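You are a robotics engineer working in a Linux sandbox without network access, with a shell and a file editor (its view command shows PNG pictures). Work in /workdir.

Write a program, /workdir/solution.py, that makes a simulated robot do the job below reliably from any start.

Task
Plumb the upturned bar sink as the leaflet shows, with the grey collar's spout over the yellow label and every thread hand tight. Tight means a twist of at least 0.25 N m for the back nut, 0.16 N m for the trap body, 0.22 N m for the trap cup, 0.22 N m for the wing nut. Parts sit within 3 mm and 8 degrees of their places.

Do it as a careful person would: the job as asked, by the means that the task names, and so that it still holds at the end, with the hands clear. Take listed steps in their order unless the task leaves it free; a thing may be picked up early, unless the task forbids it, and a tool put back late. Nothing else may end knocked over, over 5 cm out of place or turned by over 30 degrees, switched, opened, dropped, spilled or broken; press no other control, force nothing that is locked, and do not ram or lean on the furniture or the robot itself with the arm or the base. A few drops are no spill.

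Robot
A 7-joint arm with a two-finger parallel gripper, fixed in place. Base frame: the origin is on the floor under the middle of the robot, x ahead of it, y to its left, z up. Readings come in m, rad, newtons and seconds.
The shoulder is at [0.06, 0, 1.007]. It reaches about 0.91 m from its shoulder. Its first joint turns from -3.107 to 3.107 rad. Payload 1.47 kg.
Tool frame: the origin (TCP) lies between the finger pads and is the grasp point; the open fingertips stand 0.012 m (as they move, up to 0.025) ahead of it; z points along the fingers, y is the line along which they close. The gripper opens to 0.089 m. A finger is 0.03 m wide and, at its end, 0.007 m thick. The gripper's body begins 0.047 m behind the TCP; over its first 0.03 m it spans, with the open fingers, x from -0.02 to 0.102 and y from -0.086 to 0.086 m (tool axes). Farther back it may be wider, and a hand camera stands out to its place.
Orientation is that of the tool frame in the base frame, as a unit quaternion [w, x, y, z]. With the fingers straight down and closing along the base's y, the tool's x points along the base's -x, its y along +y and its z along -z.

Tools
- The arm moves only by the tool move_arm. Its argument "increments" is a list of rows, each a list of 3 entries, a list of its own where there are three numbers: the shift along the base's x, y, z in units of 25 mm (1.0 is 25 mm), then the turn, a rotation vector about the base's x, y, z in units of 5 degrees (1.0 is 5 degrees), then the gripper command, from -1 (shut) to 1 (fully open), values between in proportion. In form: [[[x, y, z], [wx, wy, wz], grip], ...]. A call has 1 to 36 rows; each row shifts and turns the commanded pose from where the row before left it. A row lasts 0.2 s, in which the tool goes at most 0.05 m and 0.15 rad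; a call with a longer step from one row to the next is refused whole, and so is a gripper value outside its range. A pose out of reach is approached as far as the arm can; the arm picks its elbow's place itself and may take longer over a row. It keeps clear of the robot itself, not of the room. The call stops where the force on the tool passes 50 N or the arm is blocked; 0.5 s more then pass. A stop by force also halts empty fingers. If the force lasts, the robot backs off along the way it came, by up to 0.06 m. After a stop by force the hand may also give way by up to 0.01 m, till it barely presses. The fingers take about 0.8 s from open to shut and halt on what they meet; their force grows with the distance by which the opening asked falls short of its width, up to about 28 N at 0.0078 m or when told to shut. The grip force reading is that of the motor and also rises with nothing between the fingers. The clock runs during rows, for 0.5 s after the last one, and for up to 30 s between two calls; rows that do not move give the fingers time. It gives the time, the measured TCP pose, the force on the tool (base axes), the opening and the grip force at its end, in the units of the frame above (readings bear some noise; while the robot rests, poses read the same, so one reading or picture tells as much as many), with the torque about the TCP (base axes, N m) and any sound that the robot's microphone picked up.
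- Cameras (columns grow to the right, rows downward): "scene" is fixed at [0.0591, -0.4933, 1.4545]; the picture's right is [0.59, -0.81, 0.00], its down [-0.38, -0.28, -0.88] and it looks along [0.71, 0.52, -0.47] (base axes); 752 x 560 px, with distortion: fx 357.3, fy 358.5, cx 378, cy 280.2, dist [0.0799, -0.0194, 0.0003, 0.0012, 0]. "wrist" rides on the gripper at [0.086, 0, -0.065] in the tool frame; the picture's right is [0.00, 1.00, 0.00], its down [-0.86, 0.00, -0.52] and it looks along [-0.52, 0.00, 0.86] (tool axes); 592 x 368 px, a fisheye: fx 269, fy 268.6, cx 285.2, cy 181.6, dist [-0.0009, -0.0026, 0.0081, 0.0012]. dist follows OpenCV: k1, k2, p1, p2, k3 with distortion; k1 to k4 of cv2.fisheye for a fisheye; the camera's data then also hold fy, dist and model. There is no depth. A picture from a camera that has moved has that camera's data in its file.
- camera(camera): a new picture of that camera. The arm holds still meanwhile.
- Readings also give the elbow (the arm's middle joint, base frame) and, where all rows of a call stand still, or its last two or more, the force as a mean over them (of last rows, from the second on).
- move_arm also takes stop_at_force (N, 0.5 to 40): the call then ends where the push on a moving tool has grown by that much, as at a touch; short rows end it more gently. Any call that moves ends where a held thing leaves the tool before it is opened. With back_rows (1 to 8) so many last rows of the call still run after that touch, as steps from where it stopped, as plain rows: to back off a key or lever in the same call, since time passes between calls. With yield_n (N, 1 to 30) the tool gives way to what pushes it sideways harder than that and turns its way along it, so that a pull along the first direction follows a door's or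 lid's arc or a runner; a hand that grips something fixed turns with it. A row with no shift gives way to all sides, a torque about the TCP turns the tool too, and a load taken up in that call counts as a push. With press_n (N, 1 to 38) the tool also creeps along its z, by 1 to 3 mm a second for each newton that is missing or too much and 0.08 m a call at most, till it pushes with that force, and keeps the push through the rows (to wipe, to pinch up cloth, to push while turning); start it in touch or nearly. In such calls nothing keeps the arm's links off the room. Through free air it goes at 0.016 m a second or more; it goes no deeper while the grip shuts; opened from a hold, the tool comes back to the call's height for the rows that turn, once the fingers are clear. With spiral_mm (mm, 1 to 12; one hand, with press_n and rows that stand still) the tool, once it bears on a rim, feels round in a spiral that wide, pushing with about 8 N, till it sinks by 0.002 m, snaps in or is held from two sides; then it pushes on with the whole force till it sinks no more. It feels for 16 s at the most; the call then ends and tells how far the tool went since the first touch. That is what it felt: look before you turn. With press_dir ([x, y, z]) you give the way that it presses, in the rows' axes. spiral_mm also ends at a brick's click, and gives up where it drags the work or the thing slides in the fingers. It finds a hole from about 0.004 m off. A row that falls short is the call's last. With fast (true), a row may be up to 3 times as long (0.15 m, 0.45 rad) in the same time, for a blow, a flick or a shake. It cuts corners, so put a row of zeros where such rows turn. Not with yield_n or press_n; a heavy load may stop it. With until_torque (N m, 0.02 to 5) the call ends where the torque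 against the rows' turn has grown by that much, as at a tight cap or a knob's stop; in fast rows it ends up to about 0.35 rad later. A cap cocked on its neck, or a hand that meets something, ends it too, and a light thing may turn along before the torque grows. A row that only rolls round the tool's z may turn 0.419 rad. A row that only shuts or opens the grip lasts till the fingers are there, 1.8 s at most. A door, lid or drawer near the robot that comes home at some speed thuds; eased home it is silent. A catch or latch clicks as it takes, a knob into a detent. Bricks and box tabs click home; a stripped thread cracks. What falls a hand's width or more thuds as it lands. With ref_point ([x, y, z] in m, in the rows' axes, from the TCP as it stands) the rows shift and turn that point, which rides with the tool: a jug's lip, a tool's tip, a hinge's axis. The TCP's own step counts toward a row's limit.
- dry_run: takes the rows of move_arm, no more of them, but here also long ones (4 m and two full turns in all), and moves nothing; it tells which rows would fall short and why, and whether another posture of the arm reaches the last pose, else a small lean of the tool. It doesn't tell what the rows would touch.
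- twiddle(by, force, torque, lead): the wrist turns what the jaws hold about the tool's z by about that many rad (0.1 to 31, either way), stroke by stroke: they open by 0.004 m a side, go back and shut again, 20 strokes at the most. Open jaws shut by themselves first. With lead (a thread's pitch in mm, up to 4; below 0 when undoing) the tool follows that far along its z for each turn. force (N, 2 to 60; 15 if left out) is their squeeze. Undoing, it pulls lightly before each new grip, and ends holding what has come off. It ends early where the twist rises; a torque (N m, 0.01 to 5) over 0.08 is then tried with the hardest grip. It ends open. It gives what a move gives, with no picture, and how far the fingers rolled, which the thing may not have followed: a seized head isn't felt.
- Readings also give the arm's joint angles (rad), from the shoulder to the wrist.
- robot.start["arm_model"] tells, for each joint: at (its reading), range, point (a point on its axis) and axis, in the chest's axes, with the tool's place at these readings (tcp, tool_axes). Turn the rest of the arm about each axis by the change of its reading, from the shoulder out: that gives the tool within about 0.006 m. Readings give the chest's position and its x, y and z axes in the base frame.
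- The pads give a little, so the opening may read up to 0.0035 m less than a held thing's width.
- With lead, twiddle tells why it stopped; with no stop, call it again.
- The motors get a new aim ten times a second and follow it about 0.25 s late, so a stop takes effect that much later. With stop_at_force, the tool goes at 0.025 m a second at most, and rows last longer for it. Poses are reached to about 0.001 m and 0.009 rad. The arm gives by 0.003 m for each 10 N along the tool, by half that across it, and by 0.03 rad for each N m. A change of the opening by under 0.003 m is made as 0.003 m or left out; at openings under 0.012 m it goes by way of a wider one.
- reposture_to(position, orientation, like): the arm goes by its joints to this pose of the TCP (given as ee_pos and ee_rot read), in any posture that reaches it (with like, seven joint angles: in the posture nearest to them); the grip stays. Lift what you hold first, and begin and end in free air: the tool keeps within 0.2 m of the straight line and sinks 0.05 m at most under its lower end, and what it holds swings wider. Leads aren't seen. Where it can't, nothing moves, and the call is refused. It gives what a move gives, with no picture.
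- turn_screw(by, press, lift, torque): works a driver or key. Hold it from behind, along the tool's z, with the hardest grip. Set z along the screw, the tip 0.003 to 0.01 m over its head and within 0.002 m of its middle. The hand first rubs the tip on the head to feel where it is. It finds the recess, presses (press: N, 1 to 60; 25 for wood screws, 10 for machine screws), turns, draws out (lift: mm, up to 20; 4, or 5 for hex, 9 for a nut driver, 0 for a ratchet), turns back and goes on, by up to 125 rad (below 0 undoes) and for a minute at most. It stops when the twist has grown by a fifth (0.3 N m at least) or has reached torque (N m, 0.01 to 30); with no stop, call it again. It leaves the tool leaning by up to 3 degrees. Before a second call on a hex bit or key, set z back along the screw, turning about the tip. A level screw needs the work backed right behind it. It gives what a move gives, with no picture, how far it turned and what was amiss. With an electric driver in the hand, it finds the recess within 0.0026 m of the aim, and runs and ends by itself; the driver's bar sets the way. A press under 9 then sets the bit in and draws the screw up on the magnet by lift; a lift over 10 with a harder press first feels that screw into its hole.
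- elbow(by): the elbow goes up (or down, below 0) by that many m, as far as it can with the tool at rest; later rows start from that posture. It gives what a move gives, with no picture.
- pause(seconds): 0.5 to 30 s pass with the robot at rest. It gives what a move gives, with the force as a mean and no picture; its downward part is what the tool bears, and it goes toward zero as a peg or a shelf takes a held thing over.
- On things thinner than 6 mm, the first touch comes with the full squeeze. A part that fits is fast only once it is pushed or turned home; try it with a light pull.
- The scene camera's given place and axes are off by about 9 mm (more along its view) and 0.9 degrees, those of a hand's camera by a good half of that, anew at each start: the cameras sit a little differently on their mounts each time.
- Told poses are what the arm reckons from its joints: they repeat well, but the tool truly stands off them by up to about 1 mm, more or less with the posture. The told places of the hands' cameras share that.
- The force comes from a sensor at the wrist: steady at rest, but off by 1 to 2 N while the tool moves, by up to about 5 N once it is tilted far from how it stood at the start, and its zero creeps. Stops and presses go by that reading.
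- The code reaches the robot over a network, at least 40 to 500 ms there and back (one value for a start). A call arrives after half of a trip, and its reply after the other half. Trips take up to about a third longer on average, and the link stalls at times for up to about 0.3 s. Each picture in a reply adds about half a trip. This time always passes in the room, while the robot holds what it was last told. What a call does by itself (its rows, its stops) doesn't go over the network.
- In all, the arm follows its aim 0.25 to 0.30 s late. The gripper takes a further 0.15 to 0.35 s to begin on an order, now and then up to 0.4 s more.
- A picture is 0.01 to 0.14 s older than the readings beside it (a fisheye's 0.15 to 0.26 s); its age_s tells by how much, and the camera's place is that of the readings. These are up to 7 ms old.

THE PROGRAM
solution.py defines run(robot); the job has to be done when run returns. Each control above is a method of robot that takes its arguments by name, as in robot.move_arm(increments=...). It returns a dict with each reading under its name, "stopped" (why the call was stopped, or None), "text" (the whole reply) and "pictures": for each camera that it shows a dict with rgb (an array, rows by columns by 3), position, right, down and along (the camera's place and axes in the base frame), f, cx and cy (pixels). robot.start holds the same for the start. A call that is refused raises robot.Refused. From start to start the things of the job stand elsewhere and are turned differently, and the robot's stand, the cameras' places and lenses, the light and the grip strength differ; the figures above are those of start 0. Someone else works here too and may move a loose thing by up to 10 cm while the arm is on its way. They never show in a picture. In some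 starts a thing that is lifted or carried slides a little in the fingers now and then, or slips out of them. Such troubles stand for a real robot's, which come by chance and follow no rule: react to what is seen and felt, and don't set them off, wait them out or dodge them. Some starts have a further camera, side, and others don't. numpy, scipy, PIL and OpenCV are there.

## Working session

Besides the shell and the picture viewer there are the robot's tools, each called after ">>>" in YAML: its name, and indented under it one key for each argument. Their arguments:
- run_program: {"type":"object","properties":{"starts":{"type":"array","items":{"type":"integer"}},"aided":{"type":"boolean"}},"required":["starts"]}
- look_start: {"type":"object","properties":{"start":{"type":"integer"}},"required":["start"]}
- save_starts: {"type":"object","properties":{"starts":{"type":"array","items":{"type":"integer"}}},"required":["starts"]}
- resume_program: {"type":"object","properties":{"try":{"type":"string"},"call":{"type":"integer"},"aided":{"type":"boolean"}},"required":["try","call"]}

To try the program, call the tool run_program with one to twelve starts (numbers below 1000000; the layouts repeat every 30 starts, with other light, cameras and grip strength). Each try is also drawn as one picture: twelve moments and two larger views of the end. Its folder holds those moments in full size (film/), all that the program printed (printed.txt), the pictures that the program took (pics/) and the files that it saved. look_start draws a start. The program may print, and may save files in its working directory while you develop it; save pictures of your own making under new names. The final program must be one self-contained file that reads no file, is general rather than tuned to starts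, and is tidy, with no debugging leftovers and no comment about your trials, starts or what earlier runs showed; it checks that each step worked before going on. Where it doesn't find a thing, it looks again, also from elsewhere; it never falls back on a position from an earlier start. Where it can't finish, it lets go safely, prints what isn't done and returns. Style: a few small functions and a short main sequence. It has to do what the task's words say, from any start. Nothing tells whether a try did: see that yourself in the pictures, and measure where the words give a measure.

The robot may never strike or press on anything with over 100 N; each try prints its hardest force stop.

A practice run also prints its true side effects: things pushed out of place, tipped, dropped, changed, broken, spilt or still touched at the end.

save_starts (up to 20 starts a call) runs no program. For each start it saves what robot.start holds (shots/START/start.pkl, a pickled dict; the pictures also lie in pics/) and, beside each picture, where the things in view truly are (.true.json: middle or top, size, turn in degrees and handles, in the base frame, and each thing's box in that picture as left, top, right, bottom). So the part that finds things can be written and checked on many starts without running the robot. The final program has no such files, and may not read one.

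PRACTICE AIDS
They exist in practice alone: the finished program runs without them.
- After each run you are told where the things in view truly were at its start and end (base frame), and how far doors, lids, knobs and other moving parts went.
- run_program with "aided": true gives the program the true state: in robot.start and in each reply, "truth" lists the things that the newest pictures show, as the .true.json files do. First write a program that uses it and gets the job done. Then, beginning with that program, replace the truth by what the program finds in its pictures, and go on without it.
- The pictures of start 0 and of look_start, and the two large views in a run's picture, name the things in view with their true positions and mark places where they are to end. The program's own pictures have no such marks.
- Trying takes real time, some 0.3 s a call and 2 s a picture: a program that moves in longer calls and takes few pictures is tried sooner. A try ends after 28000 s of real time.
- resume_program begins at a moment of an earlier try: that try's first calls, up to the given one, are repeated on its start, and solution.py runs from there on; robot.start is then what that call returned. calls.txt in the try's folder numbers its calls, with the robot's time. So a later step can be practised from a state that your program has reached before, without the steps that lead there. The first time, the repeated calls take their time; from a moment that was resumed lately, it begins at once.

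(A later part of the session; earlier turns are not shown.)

View /tmp/a.png

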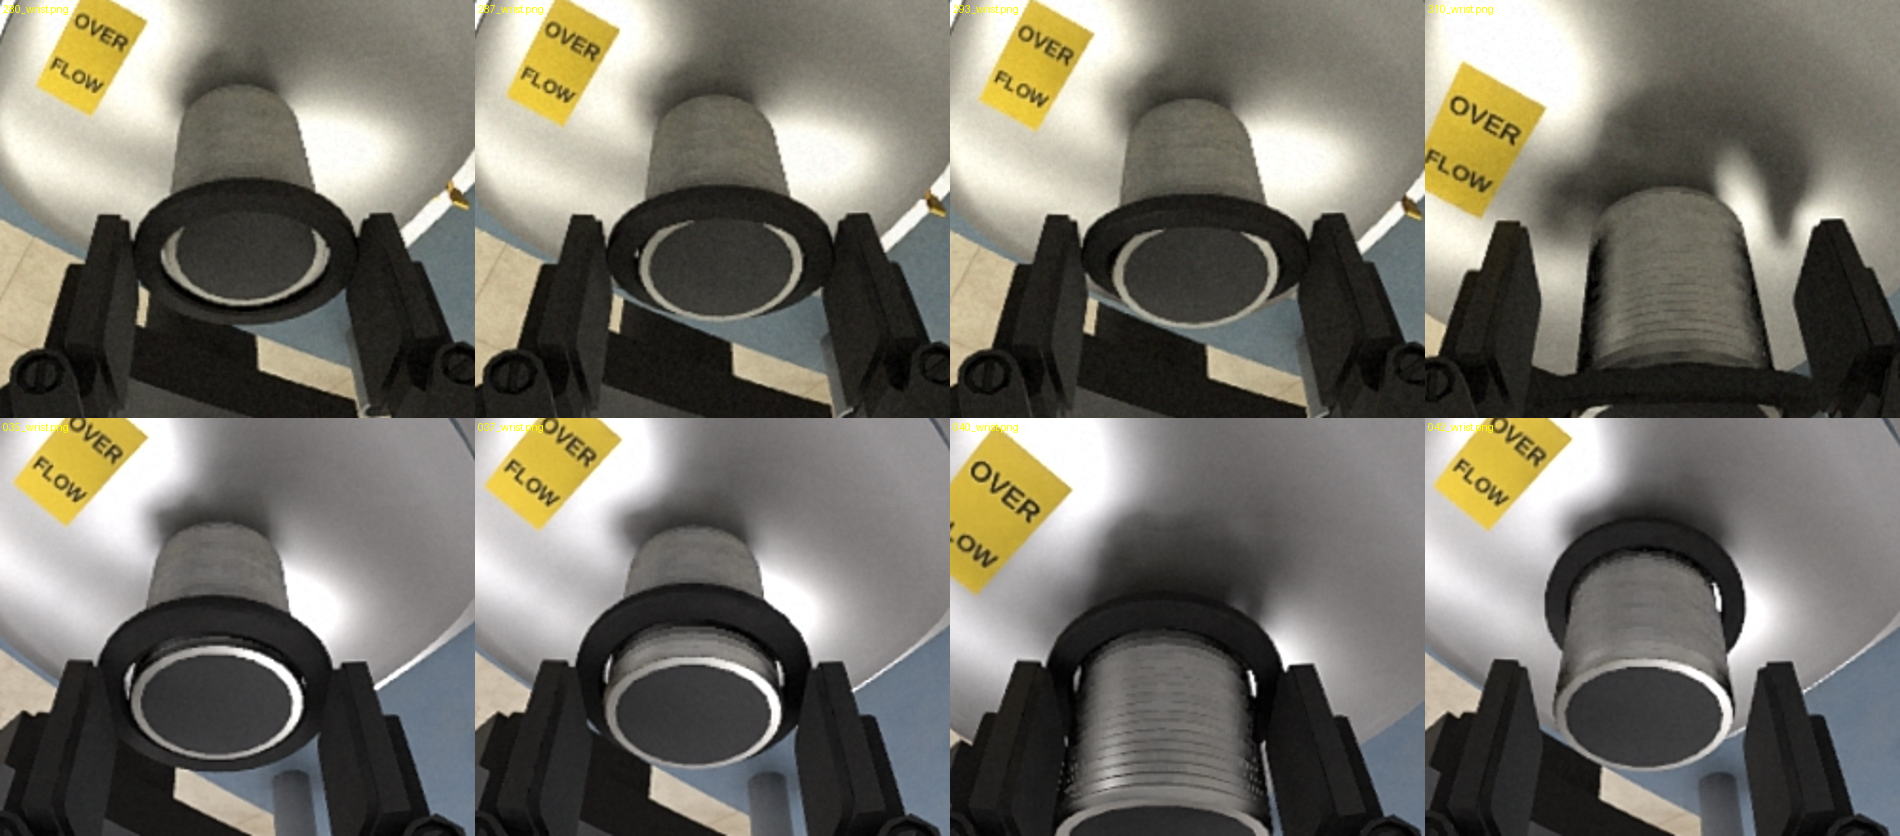

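```bash
cd /workdir; wc -l src/*; cat src/1_model.py src/2_sight.py
```

```text
  239 src/1_model.py
  127 src/2_sight.py
  165 src/3_arm.py
  166 src/4_bench.py
  177 src/5_pick.py
  233 src/6_fit.py
 1107 total
"""Plumb an upturned bar sink as its leaflet shows, by the wrist camera and by touch.

Poses are 4 x 4 matrices in the base frame; lengths are in m, angles in rad.
"""
from dataclasses import dataclass
from itertools import product

import cv2
import numpy as np
from numpy.linalg import inv, norm
from scipy.optimize import least_squares
from scipy.spatial.transform import Rotation


class Trouble(Exception):
    """A step did not work."""


# ---------------------------------------------------------------- geometry

def frame(pos, yaw=0.0, pitch=0.0, roll=0.0):
    pose = np.eye(4)
    pose[:3, :3] = Rotation.from_euler("ZYX", [yaw, pitch, roll]).as_matrix()
    pose[:len(pos), 3] = pos
    return pose


def hand(pos, yaw, tilt=0.0, roll=0.0):
    """A tool pose: fingers down, the camera on the side of yaw, leaning back by tilt."""
    return frame(pos, yaw, -tilt, np.pi + roll)


def nudge(change):
    """The pose made of a shift and a rotation vector."""
    pose = frame(change[:3])
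    pose[:3, :3] = Rotation.from_rotvec(change[3:]).as_matrix()
    return pose


def raised(pose, by):
    return frame((0, 0, by)) @ pose


def carry(pose, points):
    return np.asarray(points) @ pose[:3, :3].T + pose[:3, 3]


def unit(vectors):
    return vectors / (norm(vectors, axis=-1, keepdims=True) + 1e-12)


def wrap(angle):
    return (angle + np.pi) % (2 * np.pi) - np.pi


def heading(pose):
    return np.arctan2(pose[1, 0], pose[0, 0])


def grid(centre, reach, cell, z=0.0):
    steps = np.arange(-round(reach / cell), round(reach / cell) + 1) * cell
    x, y = np.meshgrid(steps + centre[0], steps + centre[1])
    return np.dstack([x, y, np.full_like(x, z)])


def outside(boxes, points):
    """Distance in plan from rounded boxes, each (x, y, half length, half width, rounding)."""
    gaps = []
    for x, y, half_x, half_y, rounding in boxes:
        beyond = abs(points[..., :2] - (x, y)) - (half_x, half_y)
        gaps.append(norm(np.maximum(beyond, 0), axis=-1) + np.minimum(beyond.max(-1), 0) - rounding)
    return np.min(gaps, axis=0)


def disc(radius):
    return [(0, 0, 0, 0, radius)]


# An outline has one row for each point of an edge: the point, its tangent and the side that it is seen from.

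def circle(radius, z, side=0):
    """A level circle, seen from above (side 0), from outside (1) or from inside (-1)."""
    angles = np.linspace(0, 2 * np.pi, 60, endpoint=False)
    out = np.c_[np.cos(angles), np.sin(angles), 0 * angles]
    facing = side * out if side else np.tile((0, 0, 1), (len(out), 1))
    return np.hstack([radius * out + (0, 0, z), np.cross((0, 0, 1), out), facing])


def line(start, end, z, count):
    start, end = np.r_[start, z], np.r_[end, z]
    return np.hstack([np.linspace(start, end, count), np.tile([*unit(end - start), 0, 0, 1], (count, 1))])


def rectangle(x0, x1, half, z, corner, count):
    return np.vstack([line((x0 + corner, y), (x1 - corner, y), z, count) for y in (-half, half)]
                     + [line((x, corner - half), (x, half - corner), z, count) for x in (x0, x1)])


def ring(radius, bore, height):
    return np.vstack([circle(radius, height), circle(bore, height), circle(radius, 0, 1)])


def placed(outline, pose):
    rot = pose[:3, :3].T
    return np.hstack([carry(pose, outline[:, :3]), outline[:, 3:6] @ rot, outline[:, 6:] @ rot])


# ---------------------------------------------------------------- the things of the job

TABLE = 0.74
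RAILS = 0.756

# Brightness, red over blue and green over both, as logarithms against the table's colour: middle and spread.
COLOURS = {
    "table": ((0, 0, 0), (9, 0.12, 9)),
    "blue": ((0, -0.7, 0), (9, 0.3, 9)),
    "red": ((0, 1.15, -0.27), (9, 0.5, 0.14)),
    "brass": ((0, 1.1, 0.25), (9, 0.5, 0.12)),
    "yellow": ((0.2, 1.35, 0.44), (0.5, 0.5, 0.16)),
    "wood": ((0, 0.78, 0.06), (9, 0.25, 0.06)),
    "white": ((0.4, 0.3, 0), (0.7, 0.13, 0.08)),
    "steel": ((0.2, 0.27, 0), (9, 0.13, 0.08)),
    "grey": ((-0.2, 0.19, 0), (0.7, 0.09, 0.08)),
    "black": ((-0.9, 0.35, 0), (0.45, 0.3, 0.1)),
}


@dataclass(eq=False)
class Shape:
    """How a thing looks and what room it takes, in its own frame."""
    name: str
    colour: str
    boxes: list                 # its plan
    height: float
    levels: tuple = (0,)        # heights at which the plan is looked for
    bore: float = 0.0
    period: float = 0.0         # the turn after which it looks the same, 0 if round
    outline: np.ndarray = None
    origin: float = 0.0         # height of its frame over what it lies on

    @property
    def radius(self):
        return max(np.hypot(abs(x) + half_x, abs(y) + half_y) + rounding for x, y, half_x, half_y, rounding in self.boxes)

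    def yaws(self, step):
        return np.arange(0, self.period, step) if self.period else [0]


@dataclass(eq=False)
class Part(Shape):
    """A shape that is picked up."""
    width: float = 0.0          # between the fingers
    tips: float = 0.0           # height of the fingertips in its frame
    grip_x: float = 0.0
    squeeze: float = 0.011      # by how much less than its width the fingers are told to shut
    soft: bool = False
    along: bool = False         # the fingers have to lie along its x
    upright: Shape = None       # what it becomes when stood on end


@dataclass
class Step:
    """Where a part goes. Heights are those of the part's foot."""
    part: Part
    post: float                 # place of the stud or the tail along the sink's x
    mouth: np.ndarray           # outline of what it goes over or into
    rim: float                  # height of that mouth
    rests: float                # where it stops when lowered
    seat: float                 # where it ends
    yaw: float = None           # its turn against the sink, if that matters
    turn: float = 0.0           # length of its thread
    twist: float = 0.0          # torque to tighten it to
    push: float = None          # opening of the fingers that push it home


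def rubber(name, colour, bore, height):
    return Part(name, colour, disc(0.029), height, (height,), bore, outline=ring(0.029, bore, height),
                width=0.058, tips=-0.003, squeeze=0.02, soft=True)


LABEL_EDGE = rectangle(-0.069, -0.047, 0.02, 0.1002, 0.002, 10)
FLANGE_EDGE = rectangle(-0.1147, 0.1847, 0.1147, 0.0027, 0.03, 30)
TAIL_EDGE = circle(0.01775, 0.156)
NECK_EDGE = np.vstack([circle(0.0227, 0.074), circle(0.0168, 0.074)])
BODY_EDGE = np.vstack([NECK_EDGE, circle(0.0285, 0.058, 1)])
TUBE_EDGE = np.vstack([circle(0.0159, 0.075), circle(0.01275, 0.075)])

SINK = Shape("sink", "steel", [(0.035, 0, 0.135, 0.1, 0.015)], 0.004, (0.003,), period=2 * np.pi,
             outline=np.vstack([TAIL_EDGE, LABEL_EDGE, FLANGE_EDGE]))
LABEL = Shape("label", "yellow", [(-0.058, 0, 0.011, 0.02, 0)], 0.1, (0.1,))
BOWL = Shape("bowl", "steel", [(0, 0, 0.047, 0.047, 0.05)], 0.1)
REST = Shape("seal rest", "wood", [(0, 0, 0.075, 0.075, 0)], 0.016, (0.008,), period=np.pi / 2)
LEAFLET = Shape("leaflet", "white", [(0, 0, 0.21, 0.011, 0)], 0.03, (0.01,), period=np.pi)

WASHER = Part("blue washer", "blue", disc(0.021), 0.004, (0.004,), 0.0045, outline=ring(0.021, 0.0045, 0.004),
              width=0.042, tips=-0.002, squeeze=0.003)
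DISC = Part("clamp disc", "steel", disc(0.022), 0.009, (0.001, 0.009), outline=ring(0.022, 0.005, 0.009),
            width=0.044, tips=0.002)
WING_NUT = Part("wing nut", "brass", disc(0.009) + [(0, 0, 0.02, 0.002, 0)], 0.02, (0.005, 0.015), period=np.pi,
                outline=np.vstack([ring(0.009, 0.004, 0.01)] + [line((0.013 * x, y), (0.019 * x, y), 0.018, 6)
                                                                for x in (-1, 1) for y in (-0.002, 0.002)]),
                width=0.018, tips=0.004, along=True)
GASKETS = [rubber(f"{which} black gasket", "black", 0.022, 0.005) for which in ("lower", "upper")]
COLLAR = Part("overflow collar", "grey", disc(0.028) + [(0.04, 0, 0.016, 0.0075, 0)], 0.018, (0.002, 0.016), 0.022,
              period=2 * np.pi, width=0.056, tips=0.004,
              outline=np.vstack([ring(0.028, 0.022, 0.018)]
                                + [line((0.034, y), (0.054, y), 0.009, 12) for y in (-0.0075, 0.0075)]))
NUT = Part("back nut", "white", disc(0.028), 0.012, (0.001, 0.012), 0.0215, outline=ring(0.027, 0.0212, 0.012),
           width=0.056, tips=0.0025)
BODY = Part("trap body", "white", disc(0.028) + [(0, -0.04, 0.015, 0.0205, 0)], 0.074, (0.03, 0.055),
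            period=2 * np.pi, outline=BODY_EDGE, width=0.0453, tips=0.061)
LYING_BODY = Part("trap body", "white", [(0.029, 0, 0.029, 0.028, 0), (0.066, 0, 0.008, 0.0225, 0),
                                         (0.0425, -0.045, 0.015, 0.0155, 0)], 0.029, period=2 * np.pi,
                  outline=placed(BODY_EDGE, frame((), 0, np.pi / 2)), origin=0.028,
                  width=0.0453, tips=-0.011, grip_x=0.076, along=True, upright=BODY)
SEAL = rubber("red seal", "red", 0.0235, 0.004)
TUBE = Part("dip tube", "grey", disc(0.016), 0.075, (0.002, 0.04, 0.075),
            outline=np.vstack([TUBE_EDGE, circle(0.0159, 0, 1)]), width=0.0318, tips=0.055)
CUP = Part("trap cup", "white", disc(0.029), 0.057, (0.002, 0.052), width=0.057, tips=0.035,
           outline=np.vstack([circle(0.0283, 0.052), circle(0.0283, 0, 1)]))

STUD = 0.145
ON_TAIL = dict(post=0, mouth=TAIL_EDGE, rim=0.896)
ON_STUD = dict(post=STUD, mouth=FLANGE_EDGE, rim=0.774)
ON_NECK = dict(post=0, mouth=placed(NECK_EDGE, frame((0, 0, 0.142))), rim=0.956)
STEPS = [
    Step(WASHER, **ON_STUD, rests=0.747, seat=0.744, push=0.022),
    Step(DISC, **ON_STUD, rests=0.748, seat=0.748),
    Step(WING_NUT, **ON_STUD, rests=0.7645, seat=0.757, turn=40.0, twist=0.32),
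    Step(GASKETS[0], **ON_TAIL, rests=0.896, seat=0.840, push=0.051),
    Step(COLLAR, **ON_TAIL, rests=0.845, seat=0.845, yaw=np.pi),
    Step(GASKETS[1], **ON_TAIL, rests=0.896, seat=0.863, push=0.051),
    Step(NUT, **ON_TAIL, rests=0.875, seat=0.868, turn=18.5, twist=0.36),
    Step(BODY, **ON_TAIL, rests=0.889, seat=0.882, yaw=0.0, turn=18.5, twist=0.26),
    Step(SEAL, **ON_NECK, rests=0.956, seat=0.940, push=0.052),
    Step(TUBE, **ON_NECK, rests=0.9065, seat=0.9065, push=0.02),
    Step(CUP, 0, placed(TUBE_EDGE, frame((0, 0, 0.1665))), 0.9815, rests=0.9535, seat=0.944, turn=18.5, twist=0.32),
]


# ---------------------------------------------------------------- sight

class View:
    """A wrist picture that can be read at any point of the room."""

    def __init__(self, picture, mount):
        self.picture, self.mount = picture, mount
        self.told = frame(picture["position"])
        self.told[:3, :3] = Rotation.from_matrix(np.transpose([picture[k] for k in ("right", "down", "along")])).as_matrix()
        self.rgb = cv2.GaussianBlur(np.asarray(picture["rgb"], np.float32), (0, 0), 0.6)
        red, green, blue = np.log(self.rgb + 4).transpose(2, 0, 1)
        self.tones = np.dstack([(red + green + blue) / 3, red - blue, green - (red + blue) / 2])
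        self.tones[self.fingers()] = np.nan

    @property
    def pose(self):
        return self.told @ nudge(self.mount)

    def fingers(self):
        """The broad dark patches that reach the picture's lower edge."""
        grey = self.rgb.mean(2)
        dark = cv2.morphologyEx(np.uint8(grey < 0.45 * np.median(grey)), cv2.MORPH_OPEN, np.ones((9, 9), np.uint8))
        patches = cv2.connectedComponents(dark)[1]
        return cv2.dilate(np.uint8(np.isin(patches, patches[-12:]) & (patches > 0)), np.ones((5, 5), np.uint8)) > 0

    def sample(self, image, points):
        seen, lens = carry(inv(self.pose), points), self.picture
        radius = np.hypot(seen[..., 0], seen[..., 1]) + 1e-9
        angle = np.arctan2(radius, seen[..., 2])
        scale = angle * np.polyval([*lens["dist"][::-1], 1.0], angle ** 2) / radius
        columns = np.float32(lens["f"] * scale * seen[..., 0] + lens["cx"])
        rows = np.float32(lens["fy"] * scale * seen[..., 1] + lens["cy"])
        return cv2.remap(image, columns, rows, cv2.INTER_LINEAR, borderValue=(np.nan,) * 3)

    def facing(self, outline):
        return np.sum(outline[:, 6:] * unit(self.pose[:3, 3] - outline[:, :3]), axis=1) > 0.1

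    def contrast(self, outline, shifts):
        """How sharply the colour changes across each point of an outline, for each of some shifts."""
        rays = outline[:, :3] - self.pose[:3, 3]
        pixel = unit(np.cross(outline[:, 3:6], rays)) * norm(rays, axis=1, keepdims=True) / self.picture["f"]
        points, step = outline[:, None, :3] + shifts, 0.8 * pixel[:, None]
        return np.nan_to_num(norm(self.sample(self.rgb, points + step) - self.sample(self.rgb, points - step), axis=-1))

    def edges(self, outline, reach):
        """The sharpest edge near each point: the plane through it and the lens, and whether there is one."""
        rays = outline[:, :3] - self.pose[:3, 3]
        shifts = unit(np.cross(outline[:, 3:6], rays))[:, None] * np.linspace(-reach, reach, 41)[:, None]
        contrast = self.contrast(outline, shifts)
        best = contrast.argmax(1)
        planes = unit(np.cross(outline[:, 3:6], rays + shifts[np.arange(len(best)), best])) @ self.pose[:3, :3]
        return planes, (best > 0) & (best < 40) & (contrast.max(1) > 8) & self.facing(outline)


def refine(views, outline, pose, free, reaches):
    """Pull an outline onto the edges in some views. Free are entries of the pose's change (0 to 5) and of the
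    camera's mount (6 to 11). Gives the pose and the share of the outline that lies on an edge."""
    mount = views[0].mount
    for reach in reaches:
        found = [view.edges(placed(outline, pose), reach) for view in views]

        def misses(values):
            change = np.zeros(12)
            change[free] = values
            points = carry(pose @ nudge(change[:6]), outline[:, :3])
            pixels = [view.picture["f"] * np.sum(planes * unit(carry(inv(view.pose @ nudge(change[6:])), points)), 1)[ok]
                      for view, (planes, ok) in zip(views, found)]
            return np.concatenate([*pixels, 30 * values])

        best = least_squares(misses, np.zeros(len(free)), loss="cauchy", f_scale=max(0.4, 200 * reach), x_scale=0.001)
        change = np.zeros(12)
        change[free] = best.x
        pose = pose @ nudge(change[:6])
        mount += change[6:]
    in_sight = sum(np.sum(view.facing(placed(outline, pose))) for view in views)
    return pose, np.sum(abs(best.fun[:-len(free)]) < 0.8) / max(in_sight, 1)


def trace(view, outline, pose, free, reach=0.012):
    """Find an outline within reach of where it should be."""
    shifts = grid((0, 0), reach, 0.001).reshape(-1, 3)
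    best = (-1, pose)
    for yaw in np.arange(-0.15, 0.16, 0.03) if 5 in free else [0]:
        turned = pose @ frame((), yaw)
        seen = placed(outline, turned)
        support = np.sqrt(np.minimum(view.contrast(seen[view.facing(seen)], shifts), 60)).mean(0)
        if support.max() > best[0]:
            best = support.max(), frame(shifts[support.argmax()]) @ turned
    return refine([view], outline, best[1], free, (0.0013, 0.001, 0.001))


def table_tone(views):
    """The colour of the table: the bluest large surface in front of the robot."""
    points = grid((0.6, 0.15), 0.3, 0.005, TABLE)
    tones = np.vstack([view.sample(view.tones, points).reshape(-1, 3) for view in views])
    tones = tones[np.isfinite(tones[:, 0])]
    return np.median(tones[tones[:, 1] < np.percentile(tones[:, 1], 40)], axis=0)


def likeness(views, white_point, colour, points):
    """How much points look like a colour, 0 to 1, with most trust in the views from straight above."""
    middle, spread = COLOURS[colour]
    total, weights = 0.0, 0.02
    for view in views:
        like = np.exp(-np.sum(((view.sample(view.tones, points) - white_point - middle) / spread) ** 2, axis=-1) ** 2)
        weight = np.isfinite(like) * unit(view.pose[:3, 3] - points)[..., 2] ** 4
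        total, weights = total + weight * np.nan_to_num(like), weights + weight
    return total / weights


def matches(views, white_point, shape, points, yaws):
    """For each yaw and each point of a grid: how much more of its colour lies within the shape than round it."""
    cell = points[0, 1, 0] - points[0, 0, 0]
    band = max(0.007, 3 * cell)
    seen = np.mean([likeness(views, white_point, shape.colour, points + (0, 0, z)) for z in shape.levels], axis=0)
    near = grid((0, 0), shape.radius + band, cell)
    scores = []
    for yaw in yaws:
        gap = outside(shape.boxes, carry(frame((), -yaw), near))
        if shape.bore:
            gap = np.maximum(gap, shape.bore - norm(near, axis=-1))
        face = np.clip(0.5 - gap / cell, 0, 1)
        rim = np.clip(0.5 - (gap - band) / cell, 0, 1) - face
        scores.append(cv2.filter2D(seen, -1, face / face.sum() - rim / rim.sum(), borderType=cv2.BORDER_CONSTANT))
    return np.array(scores)
```

```bash
cd /workdir; cat src/3_arm.py src/4_bench.py
```

```text
# ---------------------------------------------------------------- the arm

WRIST_LIMIT = 2.9       # of the last joint, either way
CROSSING = 0.56         # the wrist keeps within this radius while the arm swings round


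def tip(width):
    """How far the fingertips stand ahead of the TCP at an opening."""
    return np.sqrt(0.055 ** 2 - (width / 2 - 0.009) ** 2) - 0.0297


def hand_balls(width):
    """Balls that cover the fingers, the gripper and the camera: middle in the tool frame, and radius."""
    finger = [(x, width / 2 + y, z, radius) for x in (-0.011, 0, 0.011) for y, z, radius in (
        (0.004, tip(width) - 0.004, 0.004), (0.006, tip(width) - 0.018, 0.007), (0.013, -0.02, 0.012), (0.029, -0.04, 0.013))]
    body = [(0, 0.035, -0.075, 0.03), (0, 0, -0.13, 0.045), (0.045, 0, -0.1, 0.025), (0.086, 0, -0.085, 0.027)]
    return np.vstack([np.array(finger + body) * (1, side, 1, 1) for side in (1, -1)])


class Arm:
    """The robot, with the pose that it was last told (aim) and the one that it reads (pose)."""

    def __init__(self, robot):
        self.robot, start = robot, robot.start
        model, chest = start["arm_model"], frame(start["chest position"])
        chest[:3, :3] = np.transpose(start["chest axes"])
        self.zero, self.limits = np.array(model["at"]), np.array(model["range"]).T
        self.pivots, self.axes = carry(chest, model["point"]), unit(np.array(model["axis"]) @ chest[:3, :3].T)
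        self.tool = frame(carry(chest, model["tcp"]))
        self.tool[:3, :3] = chest[:3, :3] @ np.transpose(model["tool_axes"])
        self.width = start["opening"]
        self.read(start)
        self.aim = self.pose

    def read(self, reply):
        w, x, y, z = reply["ee_rot"]
        self.pose = frame(reply["ee_pos"])
        self.pose[:3, :3] = Rotation.from_quat([x, y, z, w]).as_matrix()
        self.joints, self.opening = np.array(reply["joint angles"]), reply["opening"]
        self.twist, self.stopped = reply["torque"][2], reply["stopped"]
        self.holds = reply["grip_force"] > 0.7 and self.opening > 0.002

    def chain(self, joints):
        """The tool's pose, and each joint's pivot and axis."""
        pose, pivots, axes = np.eye(4), [], []
        turns = Rotation.from_rotvec(self.axes * (joints - self.zero)[:, None]).as_matrix()
        for turn, pivot, axis in zip(turns, self.pivots, self.axes):
            pivots.append(carry(pose, pivot))
            axes.append(pose[:3, :3] @ axis)
            pose = pose @ np.vstack([np.c_[turn, pivot - turn @ pivot], (0, 0, 0, 1)])
        return pose @ self.tool, np.array(pivots), np.array(axes)

    def bearing(self, pos):
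        return np.arctan2(*(pos[:2] - self.pivots[0, :2])[::-1])

    def outwards(self, pose, by):
        return frame(by * unit(pose[:2, 3] - self.pivots[0, :2])) @ pose

    def posture(self, goal):
        """Joint angles for a pose with the elbow up, or None."""
        bearing = self.bearing(goal[:3, 3])
        side = np.sign(np.sin(np.arctan2(goal[1, 2], goal[0, 2]) - bearing))
        joints = np.array([bearing, 0.3, 0, 1.5, 0, 1, wrap(bearing - heading(goal))] if goal[2, 2] < -0.3 else
                          [bearing - 0.5 * side, 0.6, 0, 2.1, 1.6 * side, 1.6, -2.8 * side])
        for _ in range(40):
            pose, pivots, axes = self.chain(joints)
            error = np.r_[(goal - pose)[:3, 3], 0.3 * Rotation.from_matrix(goal[:3, :3] @ pose[:3, :3].T).as_rotvec()]
            if norm(error) < 0.0005:
                return joints
            rates = np.r_[np.cross(axes, pose[:3, 3] - pivots).T, 0.3 * axes.T] * (1, 1, 0, 1, 1, 1, 1)
            change = rates.T @ np.linalg.solve(rates @ rates.T + 1e-4 * np.eye(6), error)
            joints = np.clip(joints + change * min(1, 0.4 / abs(change).max()), *self.limits)
        return None

    def reaches(self, goal):
        """Whether a pose can be held with something to spare in the arm's length and in the wrist."""
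        joints = self.posture(self.outwards(goal, 0.008))
        return joints is not None and abs(joints[6]) < WRIST_LIMIT + 0.05 and joints[5] > 0.15

    def balls(self, goal, width):
        """Balls that cover the hand and the forearm at a pose."""
        pivots, fingers = self.chain(self.posture(goal))[1], hand_balls(width)
        links = np.vstack([np.linspace(a, b, 6) for a, b in zip(pivots[3:], pivots[4:])])
        return np.vstack([np.c_[carry(goal, fingers[:, :3]), fingers[:, 3]], np.c_[links, np.full(len(links), 0.048)]])

    def send(self, shift, turn, count, still=0, **options):
        """Shift and turn the aim in equal rows. Tells whether the call was stopped."""
        grip = float(np.clip(self.width / 0.0444 - 1, -1, 1))
        row = [(np.array(shift) / count / 0.025).tolist(), (np.degrees(turn) / count / 5).tolist(), grip]
        self.read(self.robot.move_arm(increments=[row] * count + [[[0, 0, 0], [0, 0, 0], grip]] * still, **options))
        rot, self.aim = Rotation.from_rotvec(turn).as_matrix() @ self.aim[:3, :3], frame(self.aim[:3, 3] + shift)
        self.aim[:3, :3] = rot
        if self.stopped or "press_n" in options:
            self.aim = self.pose
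        return bool(self.stopped)

    def go(self, goal, width=None, step=0.04, still=0, **options):
        """Move straight to a pose. Tells whether the call was stopped."""
        self.width = self.width if width is None else width
        shift, turn = (goal - self.aim)[:3, 3], Rotation.from_matrix(goal[:3, :3] @ self.aim[:3, :3].T).as_rotvec()
        count = int(np.clip(np.ceil(max(norm(shift) / step, norm(turn) / 0.13)), 1, 36 - still))
        return self.send(shift, turn, count, still, **options)

    def move(self, goal, width=None, **options):
        """Move straight through free air."""
        if self.go(goal, width, **options) or norm((goal - self.pose)[:3, 3]) > 0.008:
            self.aim = self.pose
            raise Trouble(f"the hand did not get through ({self.stopped})")

    def feel(self, goal, force=4.0, step=0.003):
        """Move slowly until the pose or a touch. Tells whether it touched."""
        return self.go(goal, step=step, stop_at_force=force)

    def grip(self, width):
        self.go(self.aim, width, still=2)

    def roll(self, angle, rate=0.4, lead=0.0, **options):
        """Turn the upright hand clockwise as seen from above, by rate in each row, sinking by lead for each rad."""
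        self.send((0, 0, -lead * angle), (0, 0, -angle), int(np.clip(np.ceil(abs(angle) / rate), 1, 36)), **options)

    def settle(self, goal, point):
        """Creep until a point that rides with the tool stands where it does at the goal."""
        for _ in range(4):
            error = carry(goal, point) - carry(self.pose, point)
            if norm(error[:2]) < 0.0003:
                break
            self.send(error, (0, 0, 0), 1, still=1)
        self.aim = goal

    def way_up(self, pose, height):
        """Poses that lead from a pose up to a height, drawing in as far as the arm's length asks."""
        way = [pose]
        while way[-1][2, 3] < height - 0.001:
            near_limit = self.posture(self.outwards(way[-1], 0.1)) is None
            above = raised(way[-1], min(height - way[-1][2, 3], 0.07 if near_limit else 1))
            way.append(next((p for p in (self.outwards(above, -by) for by in np.arange(0, 0.12, 0.01))
                             if self.posture(self.outwards(p, 0.008)) is not None), above))
        wrist = norm(carry(way[-1], (0, 0, -0.2))[:2] - self.pivots[0, :2])
        return way[1:] + [self.outwards(way[-1], CROSSING - wrist)] * int(wrist > CROSSING + 0.005)

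    def swing(self, goal):
        """Go to a pose by the joints, with the elbow up."""
        joints = self.posture(goal)
        if joints is None:
            raise Trouble("a pose is out of reach")
        x, y, z, w = Rotation.from_matrix(goal[:3, :3]).as_quat()
        try:
            self.read(self.robot.reposture_to(position=goal[:3, 3].tolist(), orientation=[w, x, y, z], like=joints.tolist()))
        except self.robot.Refused as refusal:
            raise Trouble(f"a move was refused ({refusal})") from None
        self.aim = self.pose if self.stopped else goal
        if self.stopped:
            raise Trouble(f"a move was stopped ({self.stopped})")

    def travel(self, goal, height, width=None):
        """Rise to a height, swing over and come down to a pose."""
        for pose in self.way_up(self.aim, height):
            self.move(pose)
        first, *rest = [goal, *self.way_up(goal, height)][::-1]
        self.swing(first)
        for pose in rest:
            self.move(pose, width)
        self.move(goal, width)


# ---------------------------------------------------------------- what lies where

SURVEY_HEIGHT = 1.04
SURVEY = [(0.45, 0, -0.45), (0.45, 0, 0.25), (0.45, 0, 0.9),            # radius, tilt, bearing
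          (0.62, 0.54, 0.95), (0.62, 0.54, 0.48), (0.62, 0.54, 0), (0.62, 0.54, -0.5)]
CALIBRATION = [(0, -0.05, 0, 1.0), (-2, 0, 0.06, 1.0), (-2, 0, 0, 0.95),  # turn, ahead, aside, height
               (0, 0, 0, 0.95), (2, 0, 0, 0.95), (2, 0, -0.06, 1.0)]
AREA = (0.6, 0.15), 0.6
SEARCH_ORDER = [WASHER, SEAL, *GASKETS, DISC, NUT, COLLAR, CUP, LYING_BODY, WING_NUT, TUBE]
PLAN, SPACE, MOUNT = [0, 1], [0, 1, 2], [6, 7, 8, 9, 10, 11]


class Bench:
    """The things on the table, as the wrist camera last showed them."""

    def __init__(self, arm):
        self.arm, self.mount = arm, np.zeros(6)
        self.poses, self.loose = {}, list(SEARCH_ORDER)
        self.stack = [(BOWL.boxes, TABLE + BOWL.height), (disc(0.021), ON_TAIL["rim"])]
        self.views = self.white_point = self.held = None

    def cruise(self, hang=0.025):
        """A height of the TCP at which something that hangs from it passes over everything."""
        return max(top for _, top in self.stack) + hang + 0.04

    def post(self, step, z):
        return carry(self.poses[SINK], (step.post, 0, z - TABLE))

    def form(self, part):
        """The shape in which a part lies there, standing or on its side, or None."""
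        return next((shape for shape in self.poses if shape is part or getattr(shape, "upright", None) is part), None)

    def look(self):
        return View(self.arm.robot.camera(camera="wrist")["pictures"]["wrist"], self.mount)

    def look_round(self, offset=0.0):
        self.views = []
        for radius, tilt, bearing in SURVEY:
            pos = carry(frame(self.arm.pivots[0, :2], bearing + offset), (radius, 0, SURVEY_HEIGHT))
            self.arm.travel(hand(pos, bearing + offset, tilt), SURVEY_HEIGHT)
            self.views.append(self.look())
        self.white_point = table_tone(self.views)

    def calibrate(self):
        """Learn how the camera sits on its mount from pictures of the sink."""
        sink, views = self.poses[SINK], []
        for turn, ahead, aside, z in CALIBRATION:
            yaw = self.arm.bearing(sink[:3, 3]) + turn
            self.arm.travel(hand(carry(frame(sink[:2, 3], yaw), (ahead, -aside, z)), yaw), z)
            views.append(self.look())
        sink, _ = refine(views, np.vstack([TAIL_EDGE, LABEL_EDGE]), sink, PLAN + [5] + MOUNT, (0.01, 0.005))
        self.poses[SINK], share = refine(views, SINK.outline, sink, PLAN + [5] + MOUNT, (0.004, 0.002, 0.0012))
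        if share < 0.3:
            raise Trouble("the sink's edges do not fit the pictures")

    def search(self, shape, ground=TABLE, cell=0.003, allowed=None, also=None):
        """The best place for a shape in the last look round: its score and pose."""
        points = grid(*AREA, cell, ground + shape.origin)
        yaws = shape.yaws(0.05 if cell > 0.004 else 0.1)
        scores = sum(matches(self.views, self.white_point, s, points, yaws) for s in (shape, also) if s)
        if allowed:
            scores = scores * allowed(points)
        yaw, *cell_index = np.unravel_index(scores.argmax(), scores.shape)
        return scores.max(), frame(points[tuple(cell_index)], yaws[yaw])

    def gap(self, shape, points):
        return outside(shape.boxes, carry(inv(self.poses[shape]), points))

    def find_sink(self):
        score, pose = self.search(SINK, cell=0.006, also=LABEL)
        if score < 0.3:
            raise Trouble("the sink is not in sight")
        self.poses[SINK] = refine(self.views, SINK.outline, pose, PLAN + [5], (0.008, 0.004, 0.002))[0]

    def find_furniture(self):
        """The leaflet, turned so that it leans away along its y, and the seal rest."""
        leaflet = self.search(LEAFLET, cell=0.006, allowed=lambda p: (self.gap(SINK, p) > 0.01) & (p[..., 0] > 0.6))[1]
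        self.poses[LEAFLET] = leaflet @ frame((), np.pi * (leaflet[0, 1] < 0))
        earlier, self.poses[REST] = self.poses.get(REST), self.search(REST)[1]
        if earlier is not None:
            self.turn_rest(heading(earlier))

    def turn_rest(self, rails):
        rest = self.poses[REST]
        self.poses[REST] = rest @ frame((), np.round((rails - heading(rest)) / (np.pi / 2)) * np.pi / 2)

    def find_parts(self):
        """Find each loose part, on the table or on the rest, away from those found before it."""
        for part in self.loose:
            self.poses.pop(part, None)

        def free(points):
            taken = np.min([self.gap(shape, points) for shape in self.poses if shape is not REST], axis=0) < 0.008
            behind = carry(inv(self.poses[LEAFLET]), points)
            return ~taken & ~((abs(behind[..., 0]) < 0.22) & (behind[..., 1] > 0))

        for part in self.loose:
            options = [self.search(part, allowed=lambda p: free(p) & (self.gap(REST, p) > 0))]
            if part.tips < 0 and not part.upright:
                options.append(self.search(part, RAILS, allowed=lambda p: free(p) & (self.gap(REST, p) < 0)))
            score, pose = max(options, key=lambda option: option[0])
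            if score > 0.15:
                self.poses[part] = pose

    def survey(self, offset=0.0):
        self.look_round(offset)
        self.find_sink()
        if not self.mount.any():
            self.calibrate()
        first = REST not in self.poses
        self.find_furniture()
        self.find_parts()
        if first and all(part in self.poses for part in GASKETS):
            between = self.poses[GASKETS[0]] - self.poses[GASKETS[1]]
            self.turn_rest(np.arctan2(between[1, 3], between[0, 3]))

    def locate(self, part):
        """Look closely at a part under the hand."""
        view, pose = self.look(), self.poses[part]
        points, yaws = grid(pose[:2, 3], 0.09, 0.002, pose[2, 3]), part.yaws(0.1)
        scores = matches([view], self.white_point, part, points, yaws) * (norm(points - pose[:3, 3], axis=-1) < 0.02)
        yaw, *cell_index = np.unravel_index(scores.argmax(), scores.shape)
        pose = frame(points[tuple(cell_index)], yaws[yaw])
        self.poses[part], share = trace(view, part.outline, pose, PLAN + [5] * bool(part.period), 0.006)
        note("locate", part, self.poses[part], score=scores.max(), share=share)
        if scores.max() < 0.15 or share < 0.3:
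            del self.poses[part]
            raise Trouble("it is not where it was seen")

    def track_sink(self, view, mouth):
        """Follow the sink's small shifts by the mouth that the next part goes on."""
        sink = trace(view, mouth, self.poses[SINK], PLAN, 0.008)[0]
        sink = refine([view], np.vstack([mouth, LABEL_EDGE]), sink, PLAN + [5], (0.003, 0.002))[0]
        sink, share = refine([view], mouth, sink, PLAN + [5], (0.001, 0.001))
        note("track", SINK, sink, share=share)
        if share < 0.15:
            raise Trouble("the sink is not where it was seen")
        self.poses[SINK] = sink

    def obstacles(self, but):
        """Upright prisms, each as a pose, a plan and the height of its top."""
        prisms = [(self.poses[SINK], boxes, top) for boxes, top in self.stack]
        prisms += [(self.poses[LEAFLET], [(0, 0.016 * k, 0.21, 0.012, 0)], TABLE + 0.023 * (k + 1)) for k in range(12)]
        return prisms + [(pose, shape.boxes, pose[2, 3] + shape.height) for shape, pose in self.poses.items() if shape not in but]

    def clearance(self, balls, but=()):
        """The least gap between some balls and the things on the table; the table counts for all but the fingers."""
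        over_table = (balls[:, 2] - balls[:, 3] - TABLE)[balls[:, 3] > 0.02]
        return min(over_table.min(initial=1), *(prism_gap(balls, *prism) for prism in self.obstacles(but)))

    def open_places(self):
        """Bare places on the table within easy reach, the roomiest first."""
        points = grid(*AREA, 0.01, TABLE)
        bare = cv2.erode(likeness(self.views, self.white_point, "table", points), np.ones((11, 11), np.uint8)) > 0.5
        radius = norm(points[..., :2] - self.arm.pivots[0, :2], axis=-1)
        points = points[::3, ::3][(bare & (radius > 0.36) & (radius < 0.62))[::3, ::3]]
        room = np.min([outside(boxes, carry(inv(pose), points)) for pose, boxes, _ in self.obstacles(())], axis=0)
        way = norm(points - self.arm.pose[:3, 3], axis=1)
        return [points[i] for i in np.argsort(0.05 * way - np.minimum(room, 0.13)) if room[i] > 0.06]


def prism_gap(balls, pose, boxes, top):
    side, above = outside(boxes, carry(inv(pose), balls[:, :3])), balls[:, 2] - top
    return np.min(np.where((side > 0) & (above > 0), np.hypot(side, above), np.maximum(side, above)) - balls[:, 3])
```

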